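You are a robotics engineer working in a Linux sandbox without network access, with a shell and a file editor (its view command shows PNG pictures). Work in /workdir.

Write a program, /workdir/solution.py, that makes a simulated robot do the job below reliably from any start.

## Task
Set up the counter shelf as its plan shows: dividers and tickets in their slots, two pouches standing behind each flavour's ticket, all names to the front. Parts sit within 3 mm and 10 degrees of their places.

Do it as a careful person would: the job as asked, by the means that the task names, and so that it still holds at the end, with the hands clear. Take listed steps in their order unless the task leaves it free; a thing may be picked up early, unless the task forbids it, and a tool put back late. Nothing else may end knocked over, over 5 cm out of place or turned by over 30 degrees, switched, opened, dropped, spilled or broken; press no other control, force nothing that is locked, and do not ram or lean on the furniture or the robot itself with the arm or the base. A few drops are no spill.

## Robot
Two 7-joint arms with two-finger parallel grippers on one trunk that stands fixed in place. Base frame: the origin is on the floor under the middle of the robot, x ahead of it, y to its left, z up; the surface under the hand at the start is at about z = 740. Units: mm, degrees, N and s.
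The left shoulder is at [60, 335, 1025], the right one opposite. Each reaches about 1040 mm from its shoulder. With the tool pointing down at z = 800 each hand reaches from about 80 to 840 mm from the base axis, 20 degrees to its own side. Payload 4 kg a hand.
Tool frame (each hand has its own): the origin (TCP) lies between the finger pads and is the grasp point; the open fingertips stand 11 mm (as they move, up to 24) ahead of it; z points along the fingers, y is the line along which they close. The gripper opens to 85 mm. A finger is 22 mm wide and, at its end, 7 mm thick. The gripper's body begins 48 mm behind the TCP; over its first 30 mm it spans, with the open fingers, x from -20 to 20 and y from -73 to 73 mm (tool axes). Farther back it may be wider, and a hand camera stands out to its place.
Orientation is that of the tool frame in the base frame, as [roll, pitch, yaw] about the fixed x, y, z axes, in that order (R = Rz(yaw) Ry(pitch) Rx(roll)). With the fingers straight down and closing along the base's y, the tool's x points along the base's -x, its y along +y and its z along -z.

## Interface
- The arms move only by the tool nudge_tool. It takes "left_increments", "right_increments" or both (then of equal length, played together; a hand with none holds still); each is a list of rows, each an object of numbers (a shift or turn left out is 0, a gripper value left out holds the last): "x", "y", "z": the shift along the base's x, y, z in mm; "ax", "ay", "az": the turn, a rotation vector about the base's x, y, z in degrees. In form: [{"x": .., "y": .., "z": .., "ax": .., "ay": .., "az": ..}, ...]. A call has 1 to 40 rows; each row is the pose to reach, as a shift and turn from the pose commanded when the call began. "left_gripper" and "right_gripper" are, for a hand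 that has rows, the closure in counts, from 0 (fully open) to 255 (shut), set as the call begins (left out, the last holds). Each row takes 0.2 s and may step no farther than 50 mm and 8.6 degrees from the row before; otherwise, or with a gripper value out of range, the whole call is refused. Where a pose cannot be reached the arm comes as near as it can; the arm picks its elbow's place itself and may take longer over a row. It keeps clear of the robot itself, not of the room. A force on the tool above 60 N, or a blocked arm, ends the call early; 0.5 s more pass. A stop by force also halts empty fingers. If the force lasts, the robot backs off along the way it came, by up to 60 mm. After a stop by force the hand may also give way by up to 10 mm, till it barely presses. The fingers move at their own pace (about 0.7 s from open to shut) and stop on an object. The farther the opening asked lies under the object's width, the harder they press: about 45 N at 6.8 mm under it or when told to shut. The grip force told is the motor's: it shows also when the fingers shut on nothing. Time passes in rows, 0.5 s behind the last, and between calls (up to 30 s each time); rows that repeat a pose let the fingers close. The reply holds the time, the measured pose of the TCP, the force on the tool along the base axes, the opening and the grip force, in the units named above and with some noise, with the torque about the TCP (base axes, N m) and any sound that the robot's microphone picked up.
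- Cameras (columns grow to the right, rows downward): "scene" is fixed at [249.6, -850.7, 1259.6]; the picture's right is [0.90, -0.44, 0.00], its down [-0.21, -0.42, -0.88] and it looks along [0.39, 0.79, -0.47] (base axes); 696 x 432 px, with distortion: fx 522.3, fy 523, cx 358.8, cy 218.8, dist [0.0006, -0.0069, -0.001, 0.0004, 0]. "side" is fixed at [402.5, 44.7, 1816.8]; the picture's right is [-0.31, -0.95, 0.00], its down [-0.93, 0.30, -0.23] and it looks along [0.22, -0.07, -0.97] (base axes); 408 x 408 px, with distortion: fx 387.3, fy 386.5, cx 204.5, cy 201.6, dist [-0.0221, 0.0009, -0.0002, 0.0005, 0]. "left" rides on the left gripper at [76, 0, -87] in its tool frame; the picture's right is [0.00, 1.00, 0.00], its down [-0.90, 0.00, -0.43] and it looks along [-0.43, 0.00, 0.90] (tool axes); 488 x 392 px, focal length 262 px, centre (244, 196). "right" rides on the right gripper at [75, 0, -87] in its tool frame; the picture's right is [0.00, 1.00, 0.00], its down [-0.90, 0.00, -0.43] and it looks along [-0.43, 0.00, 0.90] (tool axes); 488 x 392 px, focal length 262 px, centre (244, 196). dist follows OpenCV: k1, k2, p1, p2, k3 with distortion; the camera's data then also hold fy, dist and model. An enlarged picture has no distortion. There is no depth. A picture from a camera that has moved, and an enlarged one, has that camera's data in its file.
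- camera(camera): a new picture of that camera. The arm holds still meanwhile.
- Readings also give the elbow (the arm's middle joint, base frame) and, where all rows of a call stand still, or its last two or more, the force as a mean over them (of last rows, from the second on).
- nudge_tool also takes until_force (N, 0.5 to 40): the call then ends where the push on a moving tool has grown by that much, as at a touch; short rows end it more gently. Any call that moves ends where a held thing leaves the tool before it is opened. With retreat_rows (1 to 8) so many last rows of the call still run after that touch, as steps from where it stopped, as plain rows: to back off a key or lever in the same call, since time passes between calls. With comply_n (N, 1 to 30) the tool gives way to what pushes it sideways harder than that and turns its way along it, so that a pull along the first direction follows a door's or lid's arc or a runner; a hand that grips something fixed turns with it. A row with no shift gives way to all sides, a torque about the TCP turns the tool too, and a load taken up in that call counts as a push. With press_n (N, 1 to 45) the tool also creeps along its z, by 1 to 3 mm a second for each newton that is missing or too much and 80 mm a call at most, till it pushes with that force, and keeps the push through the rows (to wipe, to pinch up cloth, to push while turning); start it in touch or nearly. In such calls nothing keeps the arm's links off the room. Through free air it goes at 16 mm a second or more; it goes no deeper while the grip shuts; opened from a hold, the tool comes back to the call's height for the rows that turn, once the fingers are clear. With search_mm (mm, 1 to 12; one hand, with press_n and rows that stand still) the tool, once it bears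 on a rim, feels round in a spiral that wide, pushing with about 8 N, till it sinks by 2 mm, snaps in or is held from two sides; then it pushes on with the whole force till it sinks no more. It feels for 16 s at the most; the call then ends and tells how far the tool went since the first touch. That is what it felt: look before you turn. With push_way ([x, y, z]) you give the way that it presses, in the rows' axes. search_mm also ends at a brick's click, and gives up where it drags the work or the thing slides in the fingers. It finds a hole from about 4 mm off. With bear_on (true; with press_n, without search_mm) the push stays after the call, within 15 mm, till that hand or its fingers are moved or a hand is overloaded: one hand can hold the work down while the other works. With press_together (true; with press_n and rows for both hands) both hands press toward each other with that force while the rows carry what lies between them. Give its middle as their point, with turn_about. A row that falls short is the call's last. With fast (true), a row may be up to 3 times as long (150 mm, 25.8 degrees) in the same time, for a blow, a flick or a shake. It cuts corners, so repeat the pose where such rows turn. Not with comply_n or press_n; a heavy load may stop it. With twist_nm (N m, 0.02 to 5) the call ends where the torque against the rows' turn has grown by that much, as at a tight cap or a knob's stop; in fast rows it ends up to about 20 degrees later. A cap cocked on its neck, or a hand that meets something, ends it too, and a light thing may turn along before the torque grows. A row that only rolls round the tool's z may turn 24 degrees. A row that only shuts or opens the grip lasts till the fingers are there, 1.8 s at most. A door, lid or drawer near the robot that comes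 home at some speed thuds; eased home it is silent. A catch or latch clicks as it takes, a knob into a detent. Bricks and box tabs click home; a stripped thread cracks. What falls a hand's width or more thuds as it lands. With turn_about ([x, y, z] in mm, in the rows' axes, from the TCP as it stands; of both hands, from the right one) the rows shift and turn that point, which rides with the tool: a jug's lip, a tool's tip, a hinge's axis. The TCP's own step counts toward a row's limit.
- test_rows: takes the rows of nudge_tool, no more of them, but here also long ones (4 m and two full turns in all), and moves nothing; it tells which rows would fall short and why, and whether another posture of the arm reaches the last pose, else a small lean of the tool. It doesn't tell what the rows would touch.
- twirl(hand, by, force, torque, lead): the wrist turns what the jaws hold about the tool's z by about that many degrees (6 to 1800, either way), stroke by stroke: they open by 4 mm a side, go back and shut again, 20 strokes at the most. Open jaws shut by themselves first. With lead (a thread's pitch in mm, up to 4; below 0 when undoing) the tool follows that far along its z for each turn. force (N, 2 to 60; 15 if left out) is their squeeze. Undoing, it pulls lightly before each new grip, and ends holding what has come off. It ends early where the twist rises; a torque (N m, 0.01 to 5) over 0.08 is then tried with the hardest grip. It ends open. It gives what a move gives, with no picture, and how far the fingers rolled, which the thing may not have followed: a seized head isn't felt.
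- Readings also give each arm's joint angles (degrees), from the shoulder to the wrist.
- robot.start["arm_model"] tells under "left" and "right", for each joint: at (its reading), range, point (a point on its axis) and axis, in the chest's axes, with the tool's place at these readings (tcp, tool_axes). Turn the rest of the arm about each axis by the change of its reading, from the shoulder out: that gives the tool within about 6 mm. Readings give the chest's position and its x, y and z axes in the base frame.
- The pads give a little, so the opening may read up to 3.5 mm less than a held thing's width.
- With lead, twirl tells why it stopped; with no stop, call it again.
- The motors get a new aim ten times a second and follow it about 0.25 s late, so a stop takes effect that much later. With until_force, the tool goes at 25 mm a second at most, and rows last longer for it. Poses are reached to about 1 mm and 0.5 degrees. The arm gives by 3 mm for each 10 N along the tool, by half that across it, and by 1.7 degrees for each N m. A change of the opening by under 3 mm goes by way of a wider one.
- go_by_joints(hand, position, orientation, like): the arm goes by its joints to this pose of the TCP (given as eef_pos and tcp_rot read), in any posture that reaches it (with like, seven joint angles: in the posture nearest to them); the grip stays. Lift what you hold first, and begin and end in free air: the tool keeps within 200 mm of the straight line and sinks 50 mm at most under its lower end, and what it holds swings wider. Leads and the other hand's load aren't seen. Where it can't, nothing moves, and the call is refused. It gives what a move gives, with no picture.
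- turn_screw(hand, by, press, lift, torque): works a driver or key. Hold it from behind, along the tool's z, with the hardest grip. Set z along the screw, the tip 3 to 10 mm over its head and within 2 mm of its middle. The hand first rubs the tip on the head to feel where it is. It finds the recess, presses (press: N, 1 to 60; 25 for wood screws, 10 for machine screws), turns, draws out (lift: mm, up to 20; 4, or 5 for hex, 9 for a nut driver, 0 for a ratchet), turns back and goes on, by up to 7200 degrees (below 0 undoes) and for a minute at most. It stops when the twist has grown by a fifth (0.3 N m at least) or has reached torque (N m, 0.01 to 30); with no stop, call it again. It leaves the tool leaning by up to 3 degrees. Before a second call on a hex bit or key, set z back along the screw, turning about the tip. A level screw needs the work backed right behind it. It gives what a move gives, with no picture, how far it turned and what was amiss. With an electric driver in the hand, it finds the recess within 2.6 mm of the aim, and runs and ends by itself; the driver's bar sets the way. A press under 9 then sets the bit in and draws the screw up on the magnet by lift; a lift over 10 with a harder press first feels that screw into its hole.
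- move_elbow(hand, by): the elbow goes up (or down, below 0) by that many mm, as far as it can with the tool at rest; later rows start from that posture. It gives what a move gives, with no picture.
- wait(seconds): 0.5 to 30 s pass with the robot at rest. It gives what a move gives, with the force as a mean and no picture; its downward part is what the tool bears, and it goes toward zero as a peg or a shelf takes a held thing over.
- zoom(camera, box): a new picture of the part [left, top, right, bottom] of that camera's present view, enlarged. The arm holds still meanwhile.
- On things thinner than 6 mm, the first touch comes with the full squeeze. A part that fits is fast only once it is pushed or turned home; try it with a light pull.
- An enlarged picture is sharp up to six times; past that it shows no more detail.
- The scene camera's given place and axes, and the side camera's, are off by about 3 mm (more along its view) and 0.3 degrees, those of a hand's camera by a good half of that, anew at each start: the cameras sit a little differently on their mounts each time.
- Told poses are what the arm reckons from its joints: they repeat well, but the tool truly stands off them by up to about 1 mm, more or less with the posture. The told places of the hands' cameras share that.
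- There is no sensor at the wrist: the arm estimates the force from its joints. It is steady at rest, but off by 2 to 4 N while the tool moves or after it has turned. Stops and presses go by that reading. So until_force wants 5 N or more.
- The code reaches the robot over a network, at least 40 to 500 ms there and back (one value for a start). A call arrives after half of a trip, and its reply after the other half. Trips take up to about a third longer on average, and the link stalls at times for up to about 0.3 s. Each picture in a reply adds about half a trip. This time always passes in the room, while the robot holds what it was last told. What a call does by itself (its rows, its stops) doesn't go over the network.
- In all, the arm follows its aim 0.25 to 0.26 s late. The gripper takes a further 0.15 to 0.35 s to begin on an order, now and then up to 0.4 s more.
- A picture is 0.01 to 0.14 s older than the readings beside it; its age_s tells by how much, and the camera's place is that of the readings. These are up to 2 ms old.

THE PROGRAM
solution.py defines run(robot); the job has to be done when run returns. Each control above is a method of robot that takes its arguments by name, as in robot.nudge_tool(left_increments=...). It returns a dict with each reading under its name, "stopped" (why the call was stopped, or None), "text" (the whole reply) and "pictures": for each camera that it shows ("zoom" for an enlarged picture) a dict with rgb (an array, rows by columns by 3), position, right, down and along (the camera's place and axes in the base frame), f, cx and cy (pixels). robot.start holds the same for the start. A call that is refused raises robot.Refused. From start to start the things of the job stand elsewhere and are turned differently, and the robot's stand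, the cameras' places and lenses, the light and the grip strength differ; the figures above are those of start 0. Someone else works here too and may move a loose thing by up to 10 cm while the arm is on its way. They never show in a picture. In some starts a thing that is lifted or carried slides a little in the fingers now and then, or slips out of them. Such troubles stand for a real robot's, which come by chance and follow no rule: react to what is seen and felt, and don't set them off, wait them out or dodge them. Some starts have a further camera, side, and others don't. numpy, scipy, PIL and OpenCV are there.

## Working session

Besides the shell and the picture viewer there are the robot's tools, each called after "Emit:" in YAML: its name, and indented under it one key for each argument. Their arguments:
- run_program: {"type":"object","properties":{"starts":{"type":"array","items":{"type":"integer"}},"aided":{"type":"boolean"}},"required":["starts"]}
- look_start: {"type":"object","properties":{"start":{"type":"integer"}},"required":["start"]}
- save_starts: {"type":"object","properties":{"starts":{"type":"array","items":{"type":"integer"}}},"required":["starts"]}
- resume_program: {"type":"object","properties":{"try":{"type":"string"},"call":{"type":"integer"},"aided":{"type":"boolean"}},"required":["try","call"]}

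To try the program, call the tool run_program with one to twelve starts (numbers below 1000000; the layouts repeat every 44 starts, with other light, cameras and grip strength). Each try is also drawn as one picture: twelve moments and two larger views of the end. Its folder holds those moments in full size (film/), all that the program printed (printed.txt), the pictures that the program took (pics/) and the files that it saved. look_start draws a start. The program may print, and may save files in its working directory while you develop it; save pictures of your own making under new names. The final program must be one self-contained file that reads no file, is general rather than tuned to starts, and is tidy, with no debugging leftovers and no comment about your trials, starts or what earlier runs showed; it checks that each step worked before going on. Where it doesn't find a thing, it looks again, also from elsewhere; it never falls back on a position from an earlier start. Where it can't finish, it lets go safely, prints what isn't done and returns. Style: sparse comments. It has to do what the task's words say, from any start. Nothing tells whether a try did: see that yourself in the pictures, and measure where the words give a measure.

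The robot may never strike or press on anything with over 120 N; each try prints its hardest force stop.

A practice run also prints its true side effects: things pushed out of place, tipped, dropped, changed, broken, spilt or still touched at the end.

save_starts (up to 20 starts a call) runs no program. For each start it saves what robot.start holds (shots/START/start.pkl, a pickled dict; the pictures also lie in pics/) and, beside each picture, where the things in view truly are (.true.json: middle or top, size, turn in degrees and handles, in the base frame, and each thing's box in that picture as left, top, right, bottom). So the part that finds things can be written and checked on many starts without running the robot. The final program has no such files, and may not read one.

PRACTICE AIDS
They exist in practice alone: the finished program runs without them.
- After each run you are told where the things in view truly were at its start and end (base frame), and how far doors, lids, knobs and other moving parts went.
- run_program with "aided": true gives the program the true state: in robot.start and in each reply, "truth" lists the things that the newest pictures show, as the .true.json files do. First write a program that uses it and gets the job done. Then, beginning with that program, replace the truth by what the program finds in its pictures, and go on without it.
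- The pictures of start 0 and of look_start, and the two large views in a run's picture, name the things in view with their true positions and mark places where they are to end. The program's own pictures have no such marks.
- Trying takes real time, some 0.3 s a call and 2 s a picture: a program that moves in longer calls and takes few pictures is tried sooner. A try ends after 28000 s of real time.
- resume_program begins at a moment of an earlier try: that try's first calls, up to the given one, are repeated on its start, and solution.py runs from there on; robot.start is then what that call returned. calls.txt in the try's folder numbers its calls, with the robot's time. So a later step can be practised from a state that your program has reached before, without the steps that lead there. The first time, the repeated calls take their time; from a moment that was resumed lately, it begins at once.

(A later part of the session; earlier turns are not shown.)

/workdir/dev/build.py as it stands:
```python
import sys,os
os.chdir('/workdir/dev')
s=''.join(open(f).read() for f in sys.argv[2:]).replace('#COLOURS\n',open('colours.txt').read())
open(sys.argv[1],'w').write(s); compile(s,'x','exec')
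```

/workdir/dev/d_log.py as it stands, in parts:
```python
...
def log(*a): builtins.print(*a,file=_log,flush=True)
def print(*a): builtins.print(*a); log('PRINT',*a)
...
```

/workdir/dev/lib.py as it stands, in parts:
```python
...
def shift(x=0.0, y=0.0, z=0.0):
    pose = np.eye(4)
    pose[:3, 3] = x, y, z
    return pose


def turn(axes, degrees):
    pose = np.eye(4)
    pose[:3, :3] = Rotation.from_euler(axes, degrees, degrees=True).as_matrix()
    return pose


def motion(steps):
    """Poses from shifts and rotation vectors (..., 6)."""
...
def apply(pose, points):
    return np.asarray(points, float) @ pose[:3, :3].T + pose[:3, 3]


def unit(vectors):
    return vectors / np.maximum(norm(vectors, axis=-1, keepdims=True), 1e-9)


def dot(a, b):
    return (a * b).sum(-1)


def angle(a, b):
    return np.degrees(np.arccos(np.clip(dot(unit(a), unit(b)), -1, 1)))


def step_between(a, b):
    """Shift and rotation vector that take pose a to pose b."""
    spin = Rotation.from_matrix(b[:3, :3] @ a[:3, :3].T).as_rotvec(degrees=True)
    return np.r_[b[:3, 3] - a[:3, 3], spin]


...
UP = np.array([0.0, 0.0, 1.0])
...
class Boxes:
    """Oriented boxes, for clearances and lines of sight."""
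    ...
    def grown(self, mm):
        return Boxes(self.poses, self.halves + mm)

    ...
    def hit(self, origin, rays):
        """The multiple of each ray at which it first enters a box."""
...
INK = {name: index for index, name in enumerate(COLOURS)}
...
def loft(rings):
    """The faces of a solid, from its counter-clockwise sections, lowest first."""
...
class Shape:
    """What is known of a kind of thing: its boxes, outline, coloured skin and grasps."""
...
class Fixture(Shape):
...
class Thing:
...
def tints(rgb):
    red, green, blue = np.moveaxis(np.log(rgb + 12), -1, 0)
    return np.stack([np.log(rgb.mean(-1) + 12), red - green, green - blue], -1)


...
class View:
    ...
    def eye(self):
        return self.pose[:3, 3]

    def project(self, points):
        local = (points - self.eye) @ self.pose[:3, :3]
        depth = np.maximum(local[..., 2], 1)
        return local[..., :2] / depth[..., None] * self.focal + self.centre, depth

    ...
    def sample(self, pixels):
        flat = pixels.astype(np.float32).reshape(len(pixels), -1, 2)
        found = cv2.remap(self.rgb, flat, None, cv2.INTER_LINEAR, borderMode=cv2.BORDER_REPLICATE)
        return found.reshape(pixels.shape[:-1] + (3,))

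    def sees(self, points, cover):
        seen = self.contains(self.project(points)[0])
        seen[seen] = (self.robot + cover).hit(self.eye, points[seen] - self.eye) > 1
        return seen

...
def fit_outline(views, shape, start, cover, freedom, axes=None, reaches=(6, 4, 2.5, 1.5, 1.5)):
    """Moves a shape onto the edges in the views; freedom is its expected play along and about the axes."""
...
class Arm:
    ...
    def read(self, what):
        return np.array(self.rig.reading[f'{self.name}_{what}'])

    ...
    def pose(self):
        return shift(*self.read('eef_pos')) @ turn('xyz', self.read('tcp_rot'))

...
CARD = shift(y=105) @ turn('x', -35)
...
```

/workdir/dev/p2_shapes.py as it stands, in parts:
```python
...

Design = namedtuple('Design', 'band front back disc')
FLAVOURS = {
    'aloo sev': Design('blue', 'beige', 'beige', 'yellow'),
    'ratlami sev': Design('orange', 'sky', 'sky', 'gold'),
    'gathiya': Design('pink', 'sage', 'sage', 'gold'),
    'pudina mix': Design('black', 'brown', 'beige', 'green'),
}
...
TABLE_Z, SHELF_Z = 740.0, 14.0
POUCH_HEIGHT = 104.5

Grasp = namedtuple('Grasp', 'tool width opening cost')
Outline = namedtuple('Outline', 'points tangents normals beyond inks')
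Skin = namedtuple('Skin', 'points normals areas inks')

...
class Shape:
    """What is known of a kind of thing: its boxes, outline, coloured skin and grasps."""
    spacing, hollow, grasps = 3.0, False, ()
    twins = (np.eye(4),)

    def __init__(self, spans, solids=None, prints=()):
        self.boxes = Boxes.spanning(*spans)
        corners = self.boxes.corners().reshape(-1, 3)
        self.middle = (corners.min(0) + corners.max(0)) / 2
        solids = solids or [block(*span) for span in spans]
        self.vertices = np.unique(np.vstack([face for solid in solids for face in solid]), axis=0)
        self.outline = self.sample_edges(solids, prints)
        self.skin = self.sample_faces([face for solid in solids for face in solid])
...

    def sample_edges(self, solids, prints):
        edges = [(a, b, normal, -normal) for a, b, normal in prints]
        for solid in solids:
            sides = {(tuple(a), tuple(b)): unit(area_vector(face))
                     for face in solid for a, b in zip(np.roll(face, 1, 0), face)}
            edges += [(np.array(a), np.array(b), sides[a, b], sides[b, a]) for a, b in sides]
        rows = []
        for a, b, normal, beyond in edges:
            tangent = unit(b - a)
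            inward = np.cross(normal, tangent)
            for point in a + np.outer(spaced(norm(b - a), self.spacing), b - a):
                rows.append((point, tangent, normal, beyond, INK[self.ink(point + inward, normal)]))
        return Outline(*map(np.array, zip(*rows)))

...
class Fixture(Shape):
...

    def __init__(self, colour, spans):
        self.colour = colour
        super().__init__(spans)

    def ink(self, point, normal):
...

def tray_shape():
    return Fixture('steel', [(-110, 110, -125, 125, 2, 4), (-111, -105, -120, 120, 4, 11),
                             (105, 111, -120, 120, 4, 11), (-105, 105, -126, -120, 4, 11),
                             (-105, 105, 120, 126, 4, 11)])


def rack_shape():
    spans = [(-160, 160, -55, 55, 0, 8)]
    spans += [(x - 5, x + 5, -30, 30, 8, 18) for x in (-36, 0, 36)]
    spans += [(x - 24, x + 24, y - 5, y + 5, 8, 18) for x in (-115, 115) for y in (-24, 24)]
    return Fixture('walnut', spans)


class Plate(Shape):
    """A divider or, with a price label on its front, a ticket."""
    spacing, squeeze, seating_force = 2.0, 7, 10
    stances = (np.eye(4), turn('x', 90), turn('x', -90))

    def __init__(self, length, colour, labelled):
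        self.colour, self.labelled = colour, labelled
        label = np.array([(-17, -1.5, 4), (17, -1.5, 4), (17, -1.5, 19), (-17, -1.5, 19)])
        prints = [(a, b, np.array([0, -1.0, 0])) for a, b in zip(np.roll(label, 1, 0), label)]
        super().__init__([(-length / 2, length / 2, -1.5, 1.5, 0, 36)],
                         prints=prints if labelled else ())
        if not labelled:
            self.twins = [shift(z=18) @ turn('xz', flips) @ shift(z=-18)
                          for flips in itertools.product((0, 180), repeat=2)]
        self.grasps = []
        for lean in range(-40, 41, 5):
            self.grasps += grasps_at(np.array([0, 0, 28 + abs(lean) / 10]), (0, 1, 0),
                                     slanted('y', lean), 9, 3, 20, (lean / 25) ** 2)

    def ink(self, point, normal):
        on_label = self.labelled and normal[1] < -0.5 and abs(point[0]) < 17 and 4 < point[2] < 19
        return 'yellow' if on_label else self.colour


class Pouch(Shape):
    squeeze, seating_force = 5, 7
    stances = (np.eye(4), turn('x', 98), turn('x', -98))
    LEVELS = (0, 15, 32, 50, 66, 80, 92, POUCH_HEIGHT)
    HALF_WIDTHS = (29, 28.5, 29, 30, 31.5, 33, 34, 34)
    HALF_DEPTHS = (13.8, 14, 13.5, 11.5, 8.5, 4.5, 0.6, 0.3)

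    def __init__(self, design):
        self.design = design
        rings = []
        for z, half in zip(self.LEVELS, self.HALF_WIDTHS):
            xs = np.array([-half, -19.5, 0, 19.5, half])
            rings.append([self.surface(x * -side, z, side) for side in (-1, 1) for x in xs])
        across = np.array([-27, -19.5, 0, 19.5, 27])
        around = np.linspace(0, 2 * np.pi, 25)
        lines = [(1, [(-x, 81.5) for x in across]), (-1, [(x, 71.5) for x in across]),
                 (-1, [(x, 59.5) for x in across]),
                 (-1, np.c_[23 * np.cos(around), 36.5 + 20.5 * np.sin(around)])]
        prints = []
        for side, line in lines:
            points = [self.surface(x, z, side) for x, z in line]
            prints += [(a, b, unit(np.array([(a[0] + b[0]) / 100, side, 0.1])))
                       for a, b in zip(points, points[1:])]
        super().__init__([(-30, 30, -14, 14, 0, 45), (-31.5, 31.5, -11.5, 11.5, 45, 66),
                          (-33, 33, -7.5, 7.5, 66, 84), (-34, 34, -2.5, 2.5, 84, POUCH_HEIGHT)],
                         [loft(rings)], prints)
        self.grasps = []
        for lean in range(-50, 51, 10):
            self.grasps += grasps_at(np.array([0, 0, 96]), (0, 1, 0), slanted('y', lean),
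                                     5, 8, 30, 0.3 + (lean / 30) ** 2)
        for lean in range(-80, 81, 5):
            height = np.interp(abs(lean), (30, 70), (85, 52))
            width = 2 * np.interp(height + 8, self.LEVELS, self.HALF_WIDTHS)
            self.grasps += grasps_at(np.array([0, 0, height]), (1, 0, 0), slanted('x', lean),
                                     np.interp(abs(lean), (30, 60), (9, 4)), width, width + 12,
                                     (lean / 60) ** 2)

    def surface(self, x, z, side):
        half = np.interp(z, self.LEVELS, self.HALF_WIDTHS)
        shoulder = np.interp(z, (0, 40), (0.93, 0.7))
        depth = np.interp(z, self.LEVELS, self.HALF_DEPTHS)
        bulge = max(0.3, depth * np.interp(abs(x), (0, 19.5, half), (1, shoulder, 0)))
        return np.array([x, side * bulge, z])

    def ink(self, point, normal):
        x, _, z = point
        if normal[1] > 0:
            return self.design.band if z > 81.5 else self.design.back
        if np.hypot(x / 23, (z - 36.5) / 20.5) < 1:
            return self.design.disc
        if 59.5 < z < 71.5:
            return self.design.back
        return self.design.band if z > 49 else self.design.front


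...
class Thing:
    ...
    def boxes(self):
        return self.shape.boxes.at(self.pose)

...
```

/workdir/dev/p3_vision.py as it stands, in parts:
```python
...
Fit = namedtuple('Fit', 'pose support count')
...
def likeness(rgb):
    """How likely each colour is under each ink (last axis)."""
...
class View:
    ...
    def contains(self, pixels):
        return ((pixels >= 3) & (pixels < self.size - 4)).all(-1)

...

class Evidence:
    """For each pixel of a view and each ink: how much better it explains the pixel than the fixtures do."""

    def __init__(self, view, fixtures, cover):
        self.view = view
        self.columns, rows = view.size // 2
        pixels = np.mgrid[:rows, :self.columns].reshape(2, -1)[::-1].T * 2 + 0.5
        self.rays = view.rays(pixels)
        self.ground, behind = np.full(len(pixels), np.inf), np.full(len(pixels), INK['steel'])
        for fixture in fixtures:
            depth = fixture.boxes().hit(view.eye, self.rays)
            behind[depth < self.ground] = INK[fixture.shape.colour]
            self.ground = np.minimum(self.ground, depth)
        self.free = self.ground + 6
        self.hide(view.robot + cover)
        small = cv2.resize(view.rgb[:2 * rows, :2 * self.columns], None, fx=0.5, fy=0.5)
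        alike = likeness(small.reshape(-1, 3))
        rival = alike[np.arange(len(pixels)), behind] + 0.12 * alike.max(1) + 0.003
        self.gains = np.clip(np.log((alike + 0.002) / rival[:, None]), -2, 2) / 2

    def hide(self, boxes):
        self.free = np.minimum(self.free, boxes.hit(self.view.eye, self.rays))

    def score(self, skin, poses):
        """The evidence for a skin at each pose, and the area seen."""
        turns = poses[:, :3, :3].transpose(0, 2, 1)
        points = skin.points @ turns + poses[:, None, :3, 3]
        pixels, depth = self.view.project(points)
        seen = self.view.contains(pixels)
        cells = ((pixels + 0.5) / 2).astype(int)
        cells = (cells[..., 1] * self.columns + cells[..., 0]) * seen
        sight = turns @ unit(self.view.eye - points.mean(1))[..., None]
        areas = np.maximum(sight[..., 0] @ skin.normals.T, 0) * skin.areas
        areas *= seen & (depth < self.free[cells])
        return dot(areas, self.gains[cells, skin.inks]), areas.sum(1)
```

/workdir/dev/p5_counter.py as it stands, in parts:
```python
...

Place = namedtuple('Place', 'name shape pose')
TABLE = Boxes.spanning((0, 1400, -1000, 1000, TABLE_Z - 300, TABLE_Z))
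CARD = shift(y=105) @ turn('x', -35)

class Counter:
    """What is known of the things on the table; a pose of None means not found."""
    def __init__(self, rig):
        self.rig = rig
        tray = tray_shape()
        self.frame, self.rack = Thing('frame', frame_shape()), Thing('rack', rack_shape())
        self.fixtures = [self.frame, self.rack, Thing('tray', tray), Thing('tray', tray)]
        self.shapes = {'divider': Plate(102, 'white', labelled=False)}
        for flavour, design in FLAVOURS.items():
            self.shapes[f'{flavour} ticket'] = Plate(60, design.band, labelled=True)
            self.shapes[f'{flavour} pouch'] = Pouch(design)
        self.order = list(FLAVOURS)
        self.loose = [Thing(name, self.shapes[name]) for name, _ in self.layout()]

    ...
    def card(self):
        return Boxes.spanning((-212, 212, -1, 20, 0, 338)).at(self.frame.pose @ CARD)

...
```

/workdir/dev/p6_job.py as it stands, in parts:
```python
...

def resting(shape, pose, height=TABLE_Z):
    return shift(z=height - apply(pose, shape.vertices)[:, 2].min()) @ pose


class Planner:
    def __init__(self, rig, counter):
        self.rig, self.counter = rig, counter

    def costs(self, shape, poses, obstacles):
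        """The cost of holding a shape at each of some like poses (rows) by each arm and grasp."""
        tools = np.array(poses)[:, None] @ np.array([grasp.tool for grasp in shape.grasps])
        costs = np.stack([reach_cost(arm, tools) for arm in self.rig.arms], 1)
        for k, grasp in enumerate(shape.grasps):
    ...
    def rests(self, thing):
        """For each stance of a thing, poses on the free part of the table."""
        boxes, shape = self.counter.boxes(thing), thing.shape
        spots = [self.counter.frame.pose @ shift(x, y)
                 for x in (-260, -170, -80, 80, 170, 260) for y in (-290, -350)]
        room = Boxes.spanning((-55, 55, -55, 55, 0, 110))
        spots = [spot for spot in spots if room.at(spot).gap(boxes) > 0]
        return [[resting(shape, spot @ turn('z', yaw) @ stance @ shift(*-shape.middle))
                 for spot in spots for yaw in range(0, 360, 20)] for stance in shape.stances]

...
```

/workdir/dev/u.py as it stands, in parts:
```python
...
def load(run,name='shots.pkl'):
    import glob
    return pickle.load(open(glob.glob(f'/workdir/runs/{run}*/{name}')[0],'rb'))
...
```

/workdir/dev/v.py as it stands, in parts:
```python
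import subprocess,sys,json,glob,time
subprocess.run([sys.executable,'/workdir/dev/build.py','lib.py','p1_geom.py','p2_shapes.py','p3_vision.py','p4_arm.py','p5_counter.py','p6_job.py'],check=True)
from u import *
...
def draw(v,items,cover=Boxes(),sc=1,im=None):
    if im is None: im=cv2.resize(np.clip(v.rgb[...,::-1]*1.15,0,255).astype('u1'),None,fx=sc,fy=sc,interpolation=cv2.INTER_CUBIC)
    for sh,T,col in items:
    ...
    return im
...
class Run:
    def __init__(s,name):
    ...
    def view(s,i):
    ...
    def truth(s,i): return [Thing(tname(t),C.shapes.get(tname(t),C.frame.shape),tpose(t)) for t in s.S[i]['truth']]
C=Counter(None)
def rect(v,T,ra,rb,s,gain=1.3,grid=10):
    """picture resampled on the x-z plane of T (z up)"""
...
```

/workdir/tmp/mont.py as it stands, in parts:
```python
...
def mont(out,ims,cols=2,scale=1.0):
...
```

```bash
cd /workdir/dev && python3 - <<'E'
s=open('p2_shapes.py').read()
s=s.replace("'band front back disc')","'band front back disc fullness lean twist')")
s=s.replace("'beige', 'yellow')","'beige', 'yellow', 1.05, 2.0, -0.9)").replace("'sky', 'gold')","'sky', 'gold', 1.13, -1.6, 0.8)").replace("'sage', 'gold')","'sage', 'gold', 1.1, 1.2, -2.7)").replace("'beige', 'green')","'beige', 'green', 0.88, -0.9, -0.9)")
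s=s.replace("(29, 28.5, 29, 30, 31.5, 33, 34, 34)","(28.3, 27.7, 28, 29.2, 30.8, 32.4, 33.7, 34)")
s=s.replace("81.5","80.5").replace("71.5","70").replace("59.5","58").replace("36.5 + 20.5","34 + 21").replace("(z - 36.5) / 20.5","(z - 34) / 21")
s=s.replace("""        depth = np.interp(z, self.LEVELS, self.HALF_DEPTHS)
""","""        depth = np.interp(z, self.LEVELS, self.HALF_DEPTHS) * np.interp(z, (0, 45), (1, self.design.fullness))
""").replace("""        return np.array([x, side * bulge, z])""","""        warp = (self.design.lean + self.design.twist * x / 34) * (z / POUCH_HEIGHT) ** 3
        return np.array([x, side * bulge + warp, z])""")
s=s.replace("[(-17, -1.5, 4), (17, -1.5, 4), (17, -1.5, 19), (-17, -1.5, 19)]","[(-15, -1.5, 11), (15, -1.5, 11), (15, -1.5, 22.5), (-15, -1.5, 22.5)]").replace("abs(point[0]) < 17 and 4 < point[2] < 19","abs(point[0]) < 15 and 11 < point[2] < 22.5")
open('p2_shapes.py','w').write(s)
E
cat > t4.py <<'E'
from v import *
ims=[]
R=Run('008_start7')
for k,i,j in((2,4,5),(3,7,6)):
    vs=[R.view(i),R.view(j)];cov=sum((t.boxes() for t in R.truth(i)),Boxes())
    f=fit_outline(vs,C.fixtures[2].shape,R.S[20]['known'][k][1],cov,(30,30,.01,.01,.01,30),reaches=(20,14,8,4,3));print(f.support)
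    for v in vs: ims.append(rect(v,f.pose@shift(z=10)@turn('x',-90),(-140,140),(-140,140),1.7,1.2,20))
for i in(8,9): ims.append(rect(R.view(i),R.frame@CARD@shift(y=14),(-220,60),(20,300),1.7,1.2,20))
R=Run('007')
for i in(56,58): ims.append(draw(R.view(i),[]))
mont('../tmp/a.png',ims,4)
E
python3 t4.py
```

```text
0.46049422491542363
0.47195297629912203
```

View /workdir/tmp/a.png

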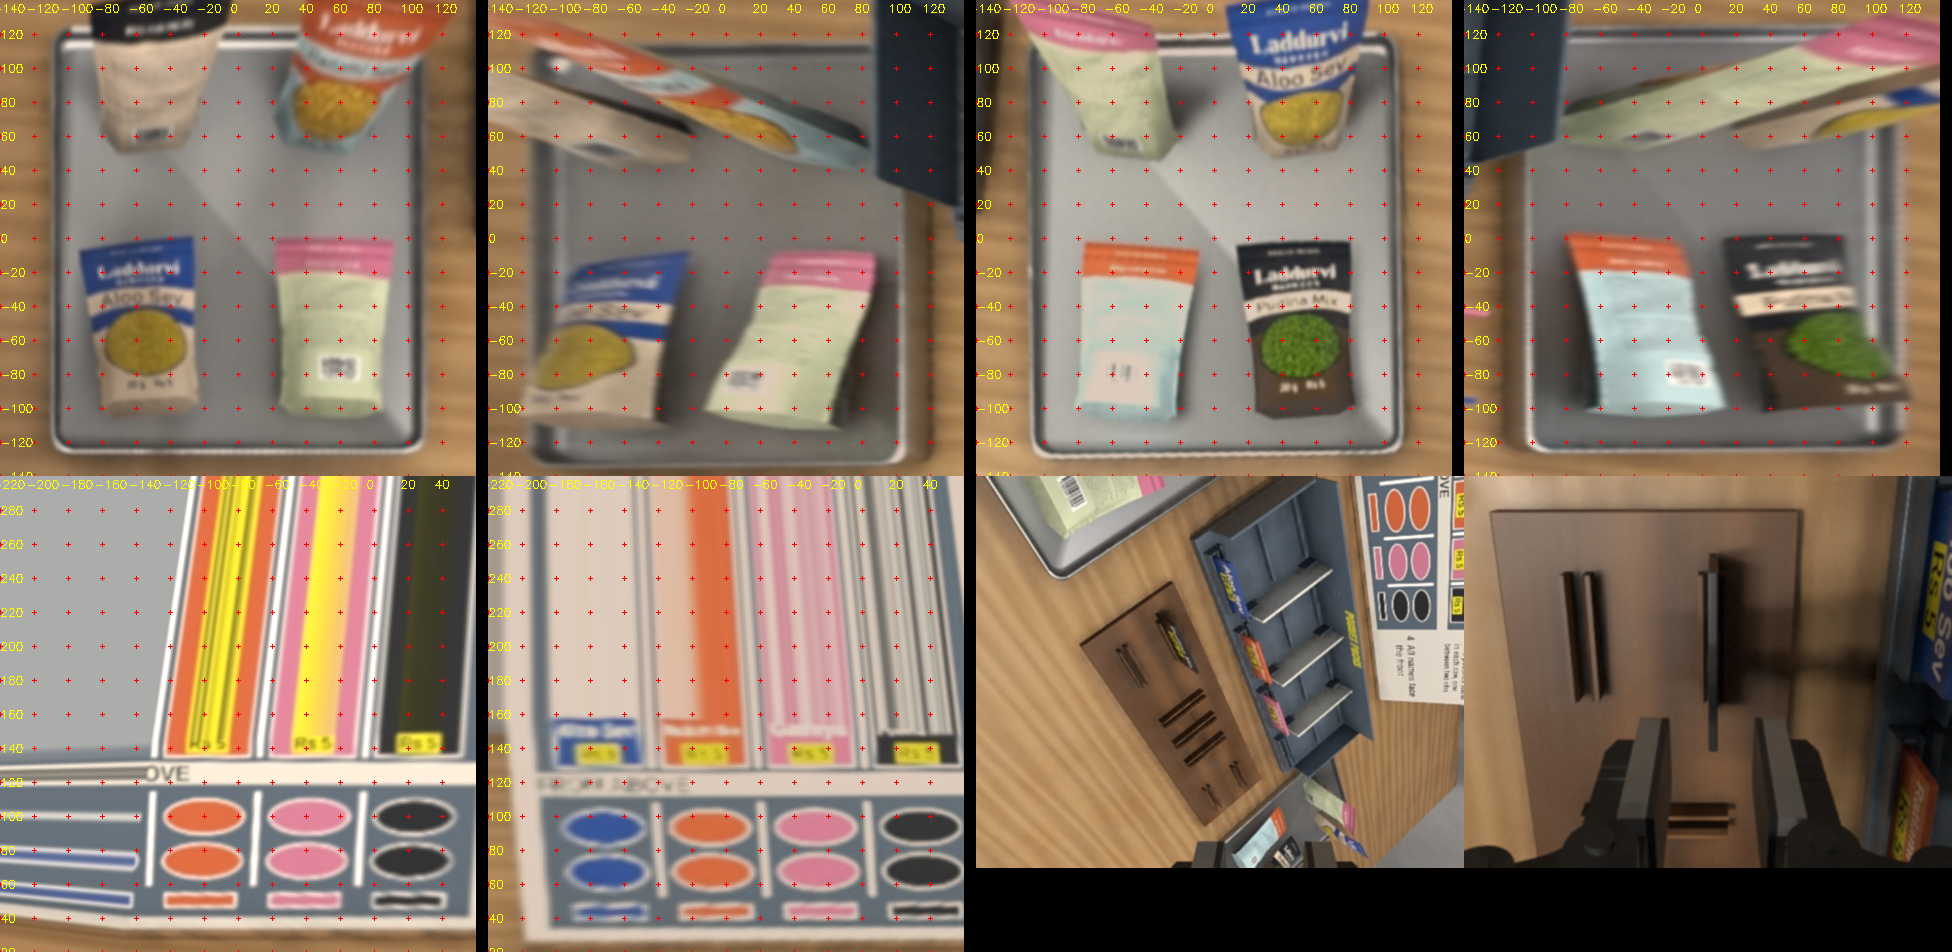

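```bash
cd /workdir/dev && cat > t7.py <<'E'
from v import *
def anchor(v,R,cov):
    f=fit_outline([v],C.frame.shape,R.frame,cov,(1,1,1,.25,.25,.25),v.pose,(6,3,1.5,1.5));P=v.pose
    if f.count>40: v.pose=R.frame@inv(f.pose)@v.pose
    return f,step_between(np.eye(4),inv(P)@v.pose)
def tray(h,w=110,l=125,t=4):
    sh=Fixture.__new__(Fixture);sh.colour='steel'
    ring=lambda a,b,z:[(-a+8,-b,z),(a-8,-b,z),(a,-b+8,z),(a,b-8,z),(a-8,b,z),(-a+8,b,z),(-a,b-8,z),(-a,-b+8,z)]
    Shape.__init__(sh,[(-100,100,-115,115,0,4)],[loft([ring(w-t,l-t,0),ring(w,l,h)])]);return sh
O=[];D=pickle.load(open('../tmp/col.pkl','rb'));D={k:v for k,v in D.items() if k[1]!='x'}
for n in('007','008_start3','008_start7','008_start1'):
    R=Run(n);V={}
    for i in range(2,10):
        V[i]=v=R.view(i);cov=sum((t.boxes() for t in R.truth(i) if t.name!='frame'),Boxes());f,s=anchor(v,R,cov)
        if n in('007','008_start7'):print(n,i,v.p['cam'],f.count,round(f.support,2),s)
    cov=sum((t.boxes() for t in R.truth(2)+R.truth(3)),Boxes());fx=[]
    for k,i,j in((2,4,5),(3,7,6)):
        vs=[V[i],V[j],V[8],V[9]];f=fit_outline(vs,tray(12),R.S[20]['known'][k][1],cov,(30,30,.01,.01,.01,30),reaches=(20,14,8,4,3));O.append((vs,f.pose,cov));fx.append(Thing('steel',C.fixtures[2].shape,f.pose))
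    fx.append(Thing('walnut',C.rack.shape,R.S[20]['known'][1][1]))
    for i in range(2,len(R.S),2):
        v=R.view(i);cov=sum((t.boxes().grown(4) for t in R.truth(i)),Boxes())
        for t in fx+[None]:
            if t: P=apply(t.pose,t.shape.skin.points[t.shape.skin.normals[:,2]>.5]);c=cov
            else: P=apply(R.frame,np.c_[np.random.uniform(-500,500,900),np.random.uniform(-420,100,900),np.zeros(900)]);c=sum((x.boxes().grown(5) for x in fx),cov)
            P=P[v.sees(P,c)]
            if len(P): D.setdefault((t.name if t else 'wood','x'),[]).append(np.c_[tints(v.sample(v.project(P)[0])),np.ones(len(P))])
pickle.dump(D,open('../tmp/col.pkl','wb'))
for a in [(10,),(12,),(14,),(16,),(14,109,124),(14,111,126),(14,110,125,0),(14,110,125,8),(14,110,125,14)]:
    sh=tray(*a);print(a,np.mean([fit_outline(vs,sh,T,cov,(30,30,.01,.01,.01,30),reaches=(4,2)).support for vs,T,cov in O]).round(3))
for ink in INK:
    X=[np.vstack(x)[:,:3] for k,x in D.items() if k[0]==ink]
    if not X: continue
    X=np.vstack(X);m=np.median(X,0);s=np.array([.3,.06,.04])
    for it in range(30):
        h=np.arctan2(m[2],m[1]);B=np.array([[1,0,0],[0,np.cos(h),np.sin(h)],[0,-np.sin(h),np.cos(h)]]);E=(X-m)@B.T
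        w=6/(3+((E/s)**2).sum(1));m=w@X/w.sum();s=np.sqrt(w@E**2/len(X))
    print(ink,m,(s*100).round(1))
E
python3 t7.py
```

```text
007 2 left 947 0.64 [ 0.1   0.01 -0.02 -0.01  0.07  0.02]
007 3 right 954 0.46 [-0.07 -0.07 -0.04  0.06 -0.05 -0.01]
007 4 left 535 0.66 [ 0.11  0.05 -0.04 -0.03  0.08 -0.  ]
007 5 right 264 0.53 [-0.03 -0.1  -0.04  0.09 -0.02 -0.01]
007 6 left 263 0.68 [-0.01  0.09  0.03 -0.08 -0.    0.  ]
007 7 right 550 0.45 [-0.11 -0.04 -0.03  0.02 -0.08  0.01]
007 8 left 922 0.66 [ 0.04  0.08  0.   -0.06  0.03  0.01]
007 9 right 919 0.49 [-0.09 -0.04 -0.03  0.04 -0.06 -0.01]
008_start7 2 left 937 0.56 [ 0.11 -0.05 -0.05  0.04  0.09  0.01]
008_start7 3 right 890 0.37 [ 0.04  0.04  0.02 -0.03  0.03  0.01]
008_start7 4 left 512 0.56 [ 0.06 -0.09 -0.02  0.06  0.04 -0.02]
008_start7 5 right 265 0.43 [-0.08  0.05  0.01 -0.04 -0.06 -0.02]
008_start7 6 left 268 0.68 [ 0.03  0.04  0.01 -0.03  0.03  0.01]
008_start7 7 right 433 0.36 [-0.01 -0.02 -0.    0.01 -0.01  0.  ]
008_start7 8 left 926 0.61 [ 0.04 -0.   -0.03  0.    0.04  0.  ]
008_start7 9 right 925 0.39 [-0.  0.  0. -0.  0. -0.]
(10,) 0.587
(12,) 0.552
(14,) 0.509
(16,) 0.469
(14, 109, 124) 0.546
(14, 111, 126) 0.473
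(14, 110, 125, 0) 0.472
(14, 110, 125, 8) 0.519
(14, 110, 125, 14) 0.516
wood [4.86 0.23 0.33] [12.4  2.7  0.8]
slate [ 4.35 -0.07 -0.06] [24.9  5.   1. ]
steel [4.75 0.02 0.03] [17.2  2.6  0.7]
walnut [4.32 0.28 0.26] [13.3  3.7  1.2]
white [4.55 0.09 0.1 ] [28.7  4.4  1.2]
black [4.15 0.08 0.07] [35.3 10.3  3. ]
blue [ 4.54 -0.1  -0.28] [23.8 19.5  7.4]
orange [4.64 0.51 0.32] [21.4 15.5  4.7]
pink [ 4.83  0.42 -0.08] [18.9  8.4  4.9]
beige [4.75 0.1  0.13] [27.4  5.5  1.8]
sky [ 4.99 -0.09  0.01] [25.6  3.8  2.7]
sage [5.   0.   0.18] [20.2  2.7  1.9]
brown [4.01 0.13 0.14] [24.1  7.7  6.3]
yellow [4.64 0.15 0.69] [17.6 20.   3.3]
gold [4.67 0.27 0.76] [13.6 18.8  5.8]
green [ 4.13 -0.19  0.71] [14.7 18.5  4.4]
```

```bash
cd /workdir/dev && cat > colours.txt <<'E'
    'wood': (4.82, 0.23, 0.33, 0.22, 0.04, 0.02),
    'slate': (4.30, -0.08, -0.07, 0.35, 0.05, 0.02),
    'steel': (4.80, 0.02, 0.03, 0.28, 0.04, 0.015),
    'walnut': (4.25, 0.28, 0.26, 0.25, 0.06, 0.02),
    'white': (4.85, 0.08, 0.09, 0.40, 0.04, 0.018),
    'black': (3.80, 0.03, 0.03, 0.32, 0.09, 0.025),
    'blue': (4.35, -0.20, -0.38, 0.35, 0.19, 0.08),
    'orange': (4.58, 0.55, 0.34, 0.30, 0.14, 0.05),
    'pink': (4.75, 0.43, -0.08, 0.28, 0.10, 0.06),
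    'beige': (4.78, 0.10, 0.13, 0.32, 0.05, 0.02),
    'sky': (4.98, -0.10, 0.01, 0.30, 0.04, 0.03),
    'sage': (4.98, 0.00, 0.18, 0.28, 0.035, 0.025),
    'brown': (4.00, 0.15, 0.16, 0.26, 0.07, 0.03),
    'yellow': (4.65, 0.13, 0.76, 0.28, 0.19, 0.05),
    'gold': (4.67, 0.27, 0.78, 0.22, 0.19, 0.07),
    'green': (4.13, -0.19, 0.71, 0.22, 0.20, 0.06),
    'pad': (4.50, 0.02, 0.02, 0.30, 0.08, 0.08),
E
python3 - <<'E'
s=open('p2_shapes.py').read()
s=s.replace("""    def __init__(self, colour, spans):
        self.colour = colour
        super().__init__(spans)
""","""    def __init__(self, colour, spans, solids=None):
        self.colour = colour
        super().__init__(spans, solids)
""")
a=s.index("def tray_shape");b=s.index("class Plate")
s=s[:a]+'''def tray_shape():
    spans = [(-110, 110, -125, 125, 0, 4)]
    spans += [(x - 2.5, x + 2.5, -120, 120, 4, 10) for x in (-107, 107)]
    spans += [(-105, 105, y - 2.5, y + 2.5, 4, 10) for y in (-122, 122)]
    rings = [[(-x, -y, z), (x, -y, z), (x, y, z), (-x, y, z)]
             for x, y, z in ((106, 121, 0), (110, 125, 10))]
    return Fixture('steel', spans, [loft(rings)])


def rack_shape():
    spans = [(-160, 160, -55, 55, 0, 8)]
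    spans += [(x - 5, x + 5, -30, 30, 8, 16) for x in (-36, 0, 36)]
    spans += [(x - 22, x + 22, y - 5, y + 5, 8, 16) for x in (-115, 115) for y in (-24, 24)]
    return Fixture('walnut', spans)


'''+s[b:]
s=s.replace("    twins = (np.eye(4),)\n","    twins = stances = (np.eye(4),)\n")
s=s.replace("POUCH_HEIGHT = 104.5\n","""POUCH_HEIGHT = 104.5
RACK_SLOTS = ([shift(x, 0, 8) @ turn('z', 90) for x in (-36, 0, 36)]
              + [shift(x, y, 8) @ turn('z', yaw)
                 for x in (-115, 115) for y in (-24, 24) for yaw in (0, 180)])
""")
s=s.replace("""    def sample_edges(self, solids, prints):""","""    def lowest(self, poses):
        return (poses[..., 2, :3] @ self.vertices.T).min(-1) + poses[..., 2, 3]

    def resting(self, pose, floor=TABLE_Z):
        return shift(z=floor - self.lowest(pose)) @ pose

    def distance(self, a, b):
        \"\"\"How far any corner lies apart in two poses.\"\"\"
        return min(norm(apply(a, self.vertices) - apply(b @ twin, self.vertices), axis=1).max()
                   for twin in self.twins)

    def sample_edges(self, solids, prints):""")
open('p2_shapes.py','w').write(s)

s=open('p3_vision.py').read()
s=s[:s.index("class Evidence:")]+'''class Evidence:
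    """For each pixel of a view and each ink: how much better than the background it explains the pixel."""

    def __init__(self, view):
        self.view = view
        self.columns, rows = view.size // 2
        self.rays = view.rays(np.mgrid[:rows, :self.columns].reshape(2, -1)[::-1].T * 2 + 0.5)
        small = cv2.resize(view.rgb[:2 * rows, :2 * self.columns], None, fx=0.5, fy=0.5)
        self.alike = likeness(small.reshape(-1, 3))
        self.free = view.robot.hit(view.eye, self.rays)
        self.rival = self.alike[:, INK['wood']] + 0.12 * self.alike.max(1) + 0.003

    def add(self, boxes, colour=None):
        """Makes boxes part of the background; without a colour they explain whatever shows there."""
        depth = boxes.hit(self.view.eye, self.rays)
        shown = np.nonzero(depth < self.free)[0]
        alike = self.alike[shown, INK[colour]] if colour else self.alike[shown].max(1)
        self.rival[shown] = np.maximum(self.rival[shown], 1.12 * alike)
        self.free = np.minimum(self.free, depth + 6)

    def gain(self, cells, inks):
        return np.clip(np.log((self.alike[cells, inks] + 0.002) / self.rival[cells]), -2, 2) / 2

    def score(self, skin, poses):
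        """The evidence for a skin at each pose, and the area seen."""
        turns = poses[:, :3, :3].transpose(0, 2, 1)
        points = skin.points @ turns + poses[:, None, :3, 3]
        pixels, depth = self.view.project(points)
        seen = self.view.contains(pixels)
        cells = ((pixels + 0.5) / 2).astype(int)
        cells = (cells[..., 1] * self.columns + cells[..., 0]) * seen
        sight = turns @ unit(self.view.eye - points.mean(1))[..., None]
        areas = np.maximum(sight[..., 0] @ skin.normals.T, 0) * skin.areas
        areas *= seen & (depth < self.free[cells])
        return np.array([dot(areas, self.gain(cells, skin.inks)), areas.sum(1)])

    def proposals(self, shape, floors, count, rng):
        """Resting poses that put some patch of the skin on a pixel of its colour."""
        skin, stances = shape.skin, np.array([shape.resting(stance, 0) for stance in shape.stances])
        poses = motion(rng.uniform(0, 360, (count, 1)) * np.eye(6)[5]) @ rng.choice(stances, count)
        patches, cells = rng.integers(len(skin.inks), size=count), np.zeros(count, int)
        for ink in np.unique(skin.inks):
            chance = np.maximum(self.gain(slice(None), ink), 0.01) ** 2 * (self.rays[:, 2] < -0.25)
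            chance = np.cumsum(chance * (self.free > 150), dtype=float)
            chosen = skin.inks[patches] == ink
            cells[chosen] = np.searchsorted(chance, rng.uniform(0, chance[-1], chosen.sum()))
        rays, eye = self.rays[cells], self.view.eye
        poses[:, 2, 3] += TABLE_Z + rng.choice(floors, count)
        points = dot(poses[:, :3, :3], skin.points[patches, None]) + poses[:, :3, 3]
        poses[:, :3, 3] += eye + rays * (points[:, 2:] - eye[2]) / rays[:, 2:] - points
        return poses[dot(dot(poses[:, :3, :3], skin.normals[patches, None]), rays) < 0]


def search(shape, evidences, loose, rng):
    """The poses at which a shape's colours fit the views best; a loose thing may lie tilted."""
    floors = (0, 0, 4, 10, 20, 45) if loose else (0,)
    poses = np.concatenate([evidence.proposals(shape, floors, 6000 // len(evidences), rng)
                            for evidence in evidences])
    patches = rng.permutation(len(shape.skin.inks))[:140]
    skin = Skin(*(part[patches] for part in shape.skin))
    for spread, kept in ((12, 120), (9, 80), (7, 60), (5, 50), (4, 40), (3, 30), (2, 30), (0, 6)):
        middles = poses[:, :3, :3] @ shape.middle + poses[:, :3, 3]
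        scores = sum(evidence.score(skin, poses)[0] for evidence in evidences)
        scores *= np.interp(shape.lowest(poses) - TABLE_Z, (15, 55, 110), (1, 0.85, 0))
        order = np.argsort(-scores)
        kinds = np.c_[middles / 25, poses[:, :3, :2].reshape(-1, 6) * 1.5].round()[order]
        firsts = np.sort(np.unique(kinds, axis=0, return_index=True)[1])
        if not spread:
            return poses[order[firsts[:kept]]]
        parents = np.repeat(order[np.union1d(firsts[:kept], np.arange(kept // 3))], 8)
        steps = rng.normal(0, spread, (len(parents), 6)) * (0.7, 0.7, 0.5, 1.2, 1.2, 1.2)
        steps[::8] = 0
        steps[::2 if loose else 1, 2:5] = 0
        poses = poses[parents]
        poses[:, :3, 3] -= middles[parents]
        poses = motion(steps) @ poses
        poses[:, :3, 3] += middles[parents]
        poses[:, 2, 3] += np.maximum(TABLE_Z - shape.lowest(poses), 0)
'''
open('p3_vision.py','w').write(s)

s=open('p6_job.py').read()
a=s.index("def resting(");b=s.index("class Planner")
s=s[:a]+s[b:];s=s.replace("resting(shape, spot","shape.resting(spot")
open('p6_job.py','w').write(s)

s=open('p5_counter.py').read()
s=s.replace("CARD = shift(y=105) @ turn('x', -35)","CARD = shift(y=123) @ turn('x', -35)\nSLIDING = (10, 10, 0.01, 0.01, 0.01, 10)").replace("Place = namedtuple('Place', 'name shape pose')\n","")
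s=s.replace("        self.rig = rig\n","        self.rig, self.rng = rig, np.random.default_rng(0)\n")
s=s.replace("(-212, 212, -1, 20, 0, 338)","(-222, 222, -8, 20, 0, 338)")
s+='''
    def floors(self, point):
        """The heights of the flat surfaces that a thing at this point may rest on."""
        for fixture in self.fixtures:
            half = fixture.shape.boxes.halves[0]
            if fixture.pose is not None and (abs(apply(inv(fixture.pose), point)) < half)[:2].all():
                return TABLE_Z + 2 * half[2]
        return TABLE_Z

    def settled(self, shape, pose):
        """The nearest pose in which the shape rests flat on what is under it."""
        up = max((pose[:3, :3] @ twin[:3, :3] @ stance[2, :3]
                  for stance in shape.stances for twin in shape.twins), key=lambda way: way[2])
        middle = apply(pose, shape.middle)
        levelled = motion(np.r_[middle, unit(np.cross(up, UP)) * angle(up, UP)]) @ shift(*-middle) @ pose
        return shape.resting(levelled, self.floors(middle))

    def fit(self, thing, start, views):
        """Fits a thing's outline, as resting flat unless the views speak against that."""
        shape, cover = thing.shape, self.boxes(thing)
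        if shape.hollow:
            return fit_outline(views, shape, start, cover, SLIDING, reaches=(10, 6, 3, 1.5))
        rest = self.settled(shape, start)
        free = Fit(start, 0.0, 0)
        if shape.distance(rest, start) > 1:
            free = fit_outline(views, shape, start, cover, (8, 8, 5, 10, 10, 10), reaches=(8, 6, 4, 2.5, 1.5, 1.5))
            rest = self.settled(shape, free.pose)
            if shape.distance(rest, free.pose) > 12:
                return free
        flat = fit_outline(views, shape, rest, cover, SLIDING, reaches=(5, 2.5, 1.5))
        return flat if flat.support >= 0.85 * free.support else free

    def anchor(self, view):
        """Corrects a view's pose by where it shows the frame."""
        frame = self.frame
        fit = fit_outline([view], frame.shape, frame.pose, self.boxes(frame),
                          (1, 1, 1, 0.2, 0.2, 0.2), view.pose, (4, 2, 1.5))
        if fit.count > 60 and fit.support > 0.25:
            view.pose = frame.pose @ inv(fit.pose) @ view.pose
        return view

    def judge(self, thing, start, evidences):
        """Fits a thing from a start; gives the fit and how well edges and colours bear it out."""
        fit = self.fit(thing, start, [evidence.view for evidence in evidences])
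        score, area = sum(evidence.score(thing.shape.skin, fit.pose[None]) for evidence in evidences)[:, 0]
        return Sighting(fit.pose, fit.support, score / (area + 1), area / thing.shape.skin.areas.sum())

    def find(self, thing, evidences):
        shape = thing.shape
        starts = list(search(shape, evidences, not shape.hollow, self.rng))[:2 if shape.hollow else 6]
        if isinstance(shape, Plate) and self.rack.pose is not None:
            slots = self.rack.pose @ np.array(RACK_SLOTS[3:] if shape.labelled else RACK_SLOTS[:3])
            starts.append(slots[sum(evidence.score(shape.skin, slots)[0] for evidence in evidences).argmax()])
        return [self.judge(thing, start, evidences) for start in starts]
'''
s=s.replace("TABLE = Boxes","Sighting = namedtuple('Sighting', 'pose edges colour area')\nTABLE = Boxes")
open('p5_counter.py','w').write(s)
E
cat > t8.py <<'E'
from v import *
def err(t,pose,th):
    c=[x for x in th if x.name==t.name]
    return min(t.shape.distance(pose,x.pose) for x in c) if c else -1
for n in sys.argv[1:]:
    R=Run(n);c=Counter(None);th=R.truth(2)+R.truth(3)+R.truth(4)+R.truth(7)+[Thing('rack',None,R.S[20]['known'][1][1])]
    t0=time.time();E=[Evidence(R.view(i)) for i in range(2,10)];print(n,time.time()-t0)
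    c.frame.shape.twins=[np.eye(4)];c.rack.shape.twins=[np.eye(4),turn('z',180)]
    for t in c.fixtures+c.loose[:6:-1]+c.loose[:7]:
        t0=time.time();S=c.find(t,E if t.shape.hollow else E[2:]);b=max(S,key=lambda s:s.edges*s.colour*s.area);t.pose=b.pose
        for e in E:
            e.add(t.boxes(),t.shape.colour if t.shape.hollow else None)
            if t is c.frame: e.add(c.card())
        print('%-18s %.1fs err %4.1f'%(t.name,time.time()-t0,err(t,b.pose,th)),' | '.join('%3.0f %.2f %.2f %.2f'%(err(t,s.pose,th),*s[1:]) for s in S))
E
python3 t8.py 007 008_start7
```

```text
007 0.25039172172546387
frame              1.5s err 401.8 402 0.34 0.83 1.64 | 412 0.35 0.81 1.63
rack               1.0s err  4.3   4 0.49 -0.28 0.07 |   4 0.49 -0.28 0.07
tray               0.7s err -1.0  -1 0.21 0.25 0.99 |  -1 0.26 0.25 1.03
tray               0.7s err -1.0  -1 0.00 0.99 0.42 |  -1 0.01 1.00 0.41
pudina mix pouch   1.0s err  7.2   7 0.70 0.75 0.68 |   7 0.70 0.75 0.68 | 507 0.05 0.62 0.61 | 520 0.00 0.73 0.53 | 522 0.03 0.69 0.56 |   6 0.63 0.70 0.72
gathiya pouch      1.2s err  6.1   6 0.78 0.89 0.72 |   9 0.76 0.88 0.72 |  10 0.75 0.88 0.72 |  10 0.75 0.88 0.72 |  10 0.75 0.88 0.72 |   5 0.77 0.89 0.72
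ratlami sev pouch  1.4s err  4.1   4 0.78 0.87 0.69 |   4 0.78 0.87 0.69 |   5 0.63 0.87 0.68 |   5 0.62 0.87 0.68 |   4 0.78 0.87 0.69 |  36 0.40 0.71 0.62
aloo sev pouch     0.9s err  3.5   3 0.65 0.59 0.65 | 564 0.01 0.67 0.59 | 566 0.04 0.71 0.54 | 568 0.04 0.71 0.55 |   3 0.65 0.59 0.65 | 572 0.04 0.71 0.55
pudina mix pouch   1.2s err  7.0   7 0.66 0.58 0.60 |   7 0.66 0.58 0.60 | 602 0.00 0.62 0.55 | 609 0.00 0.67 0.51 | 503 0.03 0.73 0.50 | 617 0.00 0.64 0.52
gathiya pouch      1.5s err  4.5   5 0.79 0.88 0.62 |   5 0.80 0.88 0.62 |   5 0.80 0.86 0.62 |   4 0.79 0.88 0.63 |   5 0.80 0.87 0.62 |   6 0.79 0.88 0.62
ratlami sev pouch  1.6s err  4.7   5 0.66 0.38 0.56 |   5 0.64 0.39 0.55 |   5 0.64 0.38 0.55 |   5 0.65 0.39 0.55 |   4 0.65 0.39 0.55 |   4 0.62 0.38 0.54
aloo sev pouch     0.9s err 573.4 584 0.00 0.61 0.64 | 573 0.01 0.60 0.66 | 579 0.00 0.61 0.64 | 584 0.00 0.62 0.64 | 584 0.00 0.62 0.64 | 573 0.00 0.59 0.65
divider            1.1s err 794.2 810 0.24 0.89 0.90 | 794 0.34 0.91 0.90 | 808 0.32 0.87 0.90 | 768 0.34 0.84 0.83 | 818 0.10 0.89 0.88 | 811 0.06 0.93 0.83 |   4 0.68 -0.04 0.15
divider            0.9s err 890.8 888 0.00 1.00 0.71 | 881 0.00 1.00 0.67 | 891 0.00 1.00 0.70 | 886 0.00 1.00 0.71 | 897 0.00 1.00 0.69 | 891 0.00 1.00 0.71 |   4 0.68 -0.04 0.15
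divider            1.1s err 286.9 294 0.27 0.61 1.13 | 287 0.29 0.61 1.14 | 295 0.27 0.59 1.14 | 282 0.30 0.55 1.16 | 294 0.28 0.63 1.05 | 301 0.27 0.58 1.13 |   4 0.68 -0.04 0.15
aloo sev ticket    1.0s err 452.6 453 0.62 0.47 0.79 | 453 0.61 0.47 0.77 | 457 0.52 0.40 0.78 | 456 0.54 0.44 0.77 | 461 0.61 0.48 0.78 | 455 0.50 0.39 0.79 | 234 0.23 0.00 0.00
ratlami sev ticket 1.1s err 378.4 378 0.53 0.28 1.18 | 378 0.53 0.26 1.18 | 375 0.52 0.26 1.19 | 380 0.48 0.24 1.18 | 386 0.44 0.16 1.06 | 383 0.44 0.20 1.11 |   3 0.76 0.00 0.00
gathiya ticket     1.2s err 344.7 345 0.61 0.38 1.24 | 348 0.60 0.39 1.25 | 347 0.51 0.36 1.23 | 352 0.44 0.26 1.26 | 343 0.53 0.36 1.16 | 357 0.45 0.28 1.15 | 238 0.23 0.00 0.00
pudina mix ticket  1.0s err 433.3 448 0.75 0.33 0.37 | 448 0.74 0.32 0.37 | 433 0.87 0.30 0.40 | 438 0.84 0.30 0.41 | 442 0.77 0.32 0.37 | 448 0.75 0.33 0.37 |  49 0.23 0.00 0.00
008_start7 0.30466365814208984
frame              1.7s err 408.4 410 0.27 0.83 1.58 | 408 0.30 0.82 1.58
rack               1.3s err  4.3   4 0.39 0.11 0.11 |  25 0.25 0.02 0.11
tray               1.0s err -1.0  -1 0.24 0.05 1.06 |  -1 0.24 0.05 1.06
tray               1.0s err -1.0  -1 0.14 -0.03 1.21 |  -1 0.00 0.99 0.40
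pudina mix pouch   0.9s err 482.6 493 0.02 0.52 0.54 | 481 0.02 0.52 0.54 | 483 0.03 0.50 0.53 | 496 0.01 0.50 0.57 | 476 0.03 0.53 0.53 | 503 0.01 0.50 0.54
gathiya pouch      1.6s err  3.9   4 0.59 0.70 0.76 |   4 0.59 0.70 0.76 |   4 0.59 0.70 0.76 |   4 0.59 0.70 0.76 |   4 0.59 0.70 0.76 |   4 0.59 0.70 0.76
ratlami sev pouch  1.6s err  6.3   6 0.60 0.43 0.71 |   6 0.60 0.43 0.71 |   6 0.60 0.43 0.71 |   6 0.60 0.43 0.71 |   6 0.60 0.43 0.71 |   6 0.60 0.43 0.71
aloo sev pouch     1.3s err  4.2   4 0.57 0.40 0.66 | 178 0.27 0.21 1.01 | 179 0.28 0.28 0.98 | 184 0.32 0.24 0.90 | 181 0.30 0.28 0.93 | 178 0.31 0.27 0.93
pudina mix pouch   1.5s err  5.0  12 0.47 0.54 0.74 |  11 0.47 0.55 0.74 |  12 0.47 0.52 0.75 |  22 0.37 0.47 0.73 |  12 0.47 0.54 0.74 |   5 0.64 0.44 0.71
gathiya pouch      1.1s err  6.9   7 0.73 0.73 0.62 |   7 0.73 0.73 0.62 |   7 0.73 0.72 0.62 |   7 0.73 0.73 0.62 |  26 0.48 0.49 0.68 |  23 0.53 0.61 0.64
ratlami sev pouch  1.2s err 14.1  12 0.47 0.13 0.55 |   8 0.37 0.18 0.50 |  14 0.46 0.13 0.55 | 408 0.95 0.95 0.00 | 464 0.13 -0.31 0.01 | 358 0.06 0.00 0.00
aloo sev pouch     1.0s err 193.4 553 0.02 0.54 0.49 | 193 0.21 0.44 0.44 | 574 0.01 0.52 0.50 | 578 0.01 0.50 0.51 | 574 0.01 0.49 0.51 | 582 0.01 0.52 0.48
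divider            1.2s err 362.1 370 0.50 0.81 0.99 | 356 0.50 0.90 1.03 | 362 0.47 0.99 1.01 | 365 0.48 0.88 0.98 | 368 0.45 0.89 0.99 | 370 0.50 0.81 0.99 |   1 0.74 0.04 0.13
divider            1.3s err 769.8 782 0.32 0.95 0.90 | 774 0.34 0.94 0.90 | 770 0.34 0.97 0.90 | 765 0.33 0.97 0.90 | 776 0.33 0.97 0.90 | 759 0.34 0.97 0.90 |   1 0.74 0.04 0.13
divider            1.1s err  1.3 832 0.00 1.00 0.83 | 834 0.00 1.00 0.82 | 827 0.00 1.00 0.84 | 827 0.00 1.00 0.80 | 817 0.00 1.00 0.80 | 842 0.00 1.00 0.81 |   1 0.74 0.04 0.13
aloo sev ticket    1.1s err 515.9 515 0.51 0.36 0.77 | 511 0.51 0.36 0.79 | 517 0.53 0.37 0.75 | 505 0.53 0.33 0.80 | 510 0.50 0.33 0.80 | 516 0.53 0.38 0.76 |  77 0.23 0.00 0.00
ratlami sev ticket 1.2s err 373.7 383 0.48 0.30 0.93 | 385 0.48 0.39 0.80 | 380 0.41 0.19 1.12 | 381 0.49 0.28 0.98 | 381 0.50 0.29 0.95 | 374 0.53 0.27 1.16 | 296 0.38 0.00 0.00
gathiya ticket     1.1s err 364.5 364 0.57 0.34 1.11 | 365 0.56 0.35 1.14 | 365 0.55 0.34 1.05 | 365 0.55 0.35 1.13 | 364 0.57 0.34 1.08 | 365 0.53 0.33 1.06 |  61 0.64 0.00 0.00
pudina mix ticket  1.0s err 348.3 348 0.54 0.94 0.43 | 348 0.56 0.94 0.43 | 351 0.48 0.91 0.39 | 359 0.54 0.78 0.40 | 348 0.57 0.92 0.39 | 351 0.39 0.60 0.44 | 290 0.20 0.00 0.00
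```

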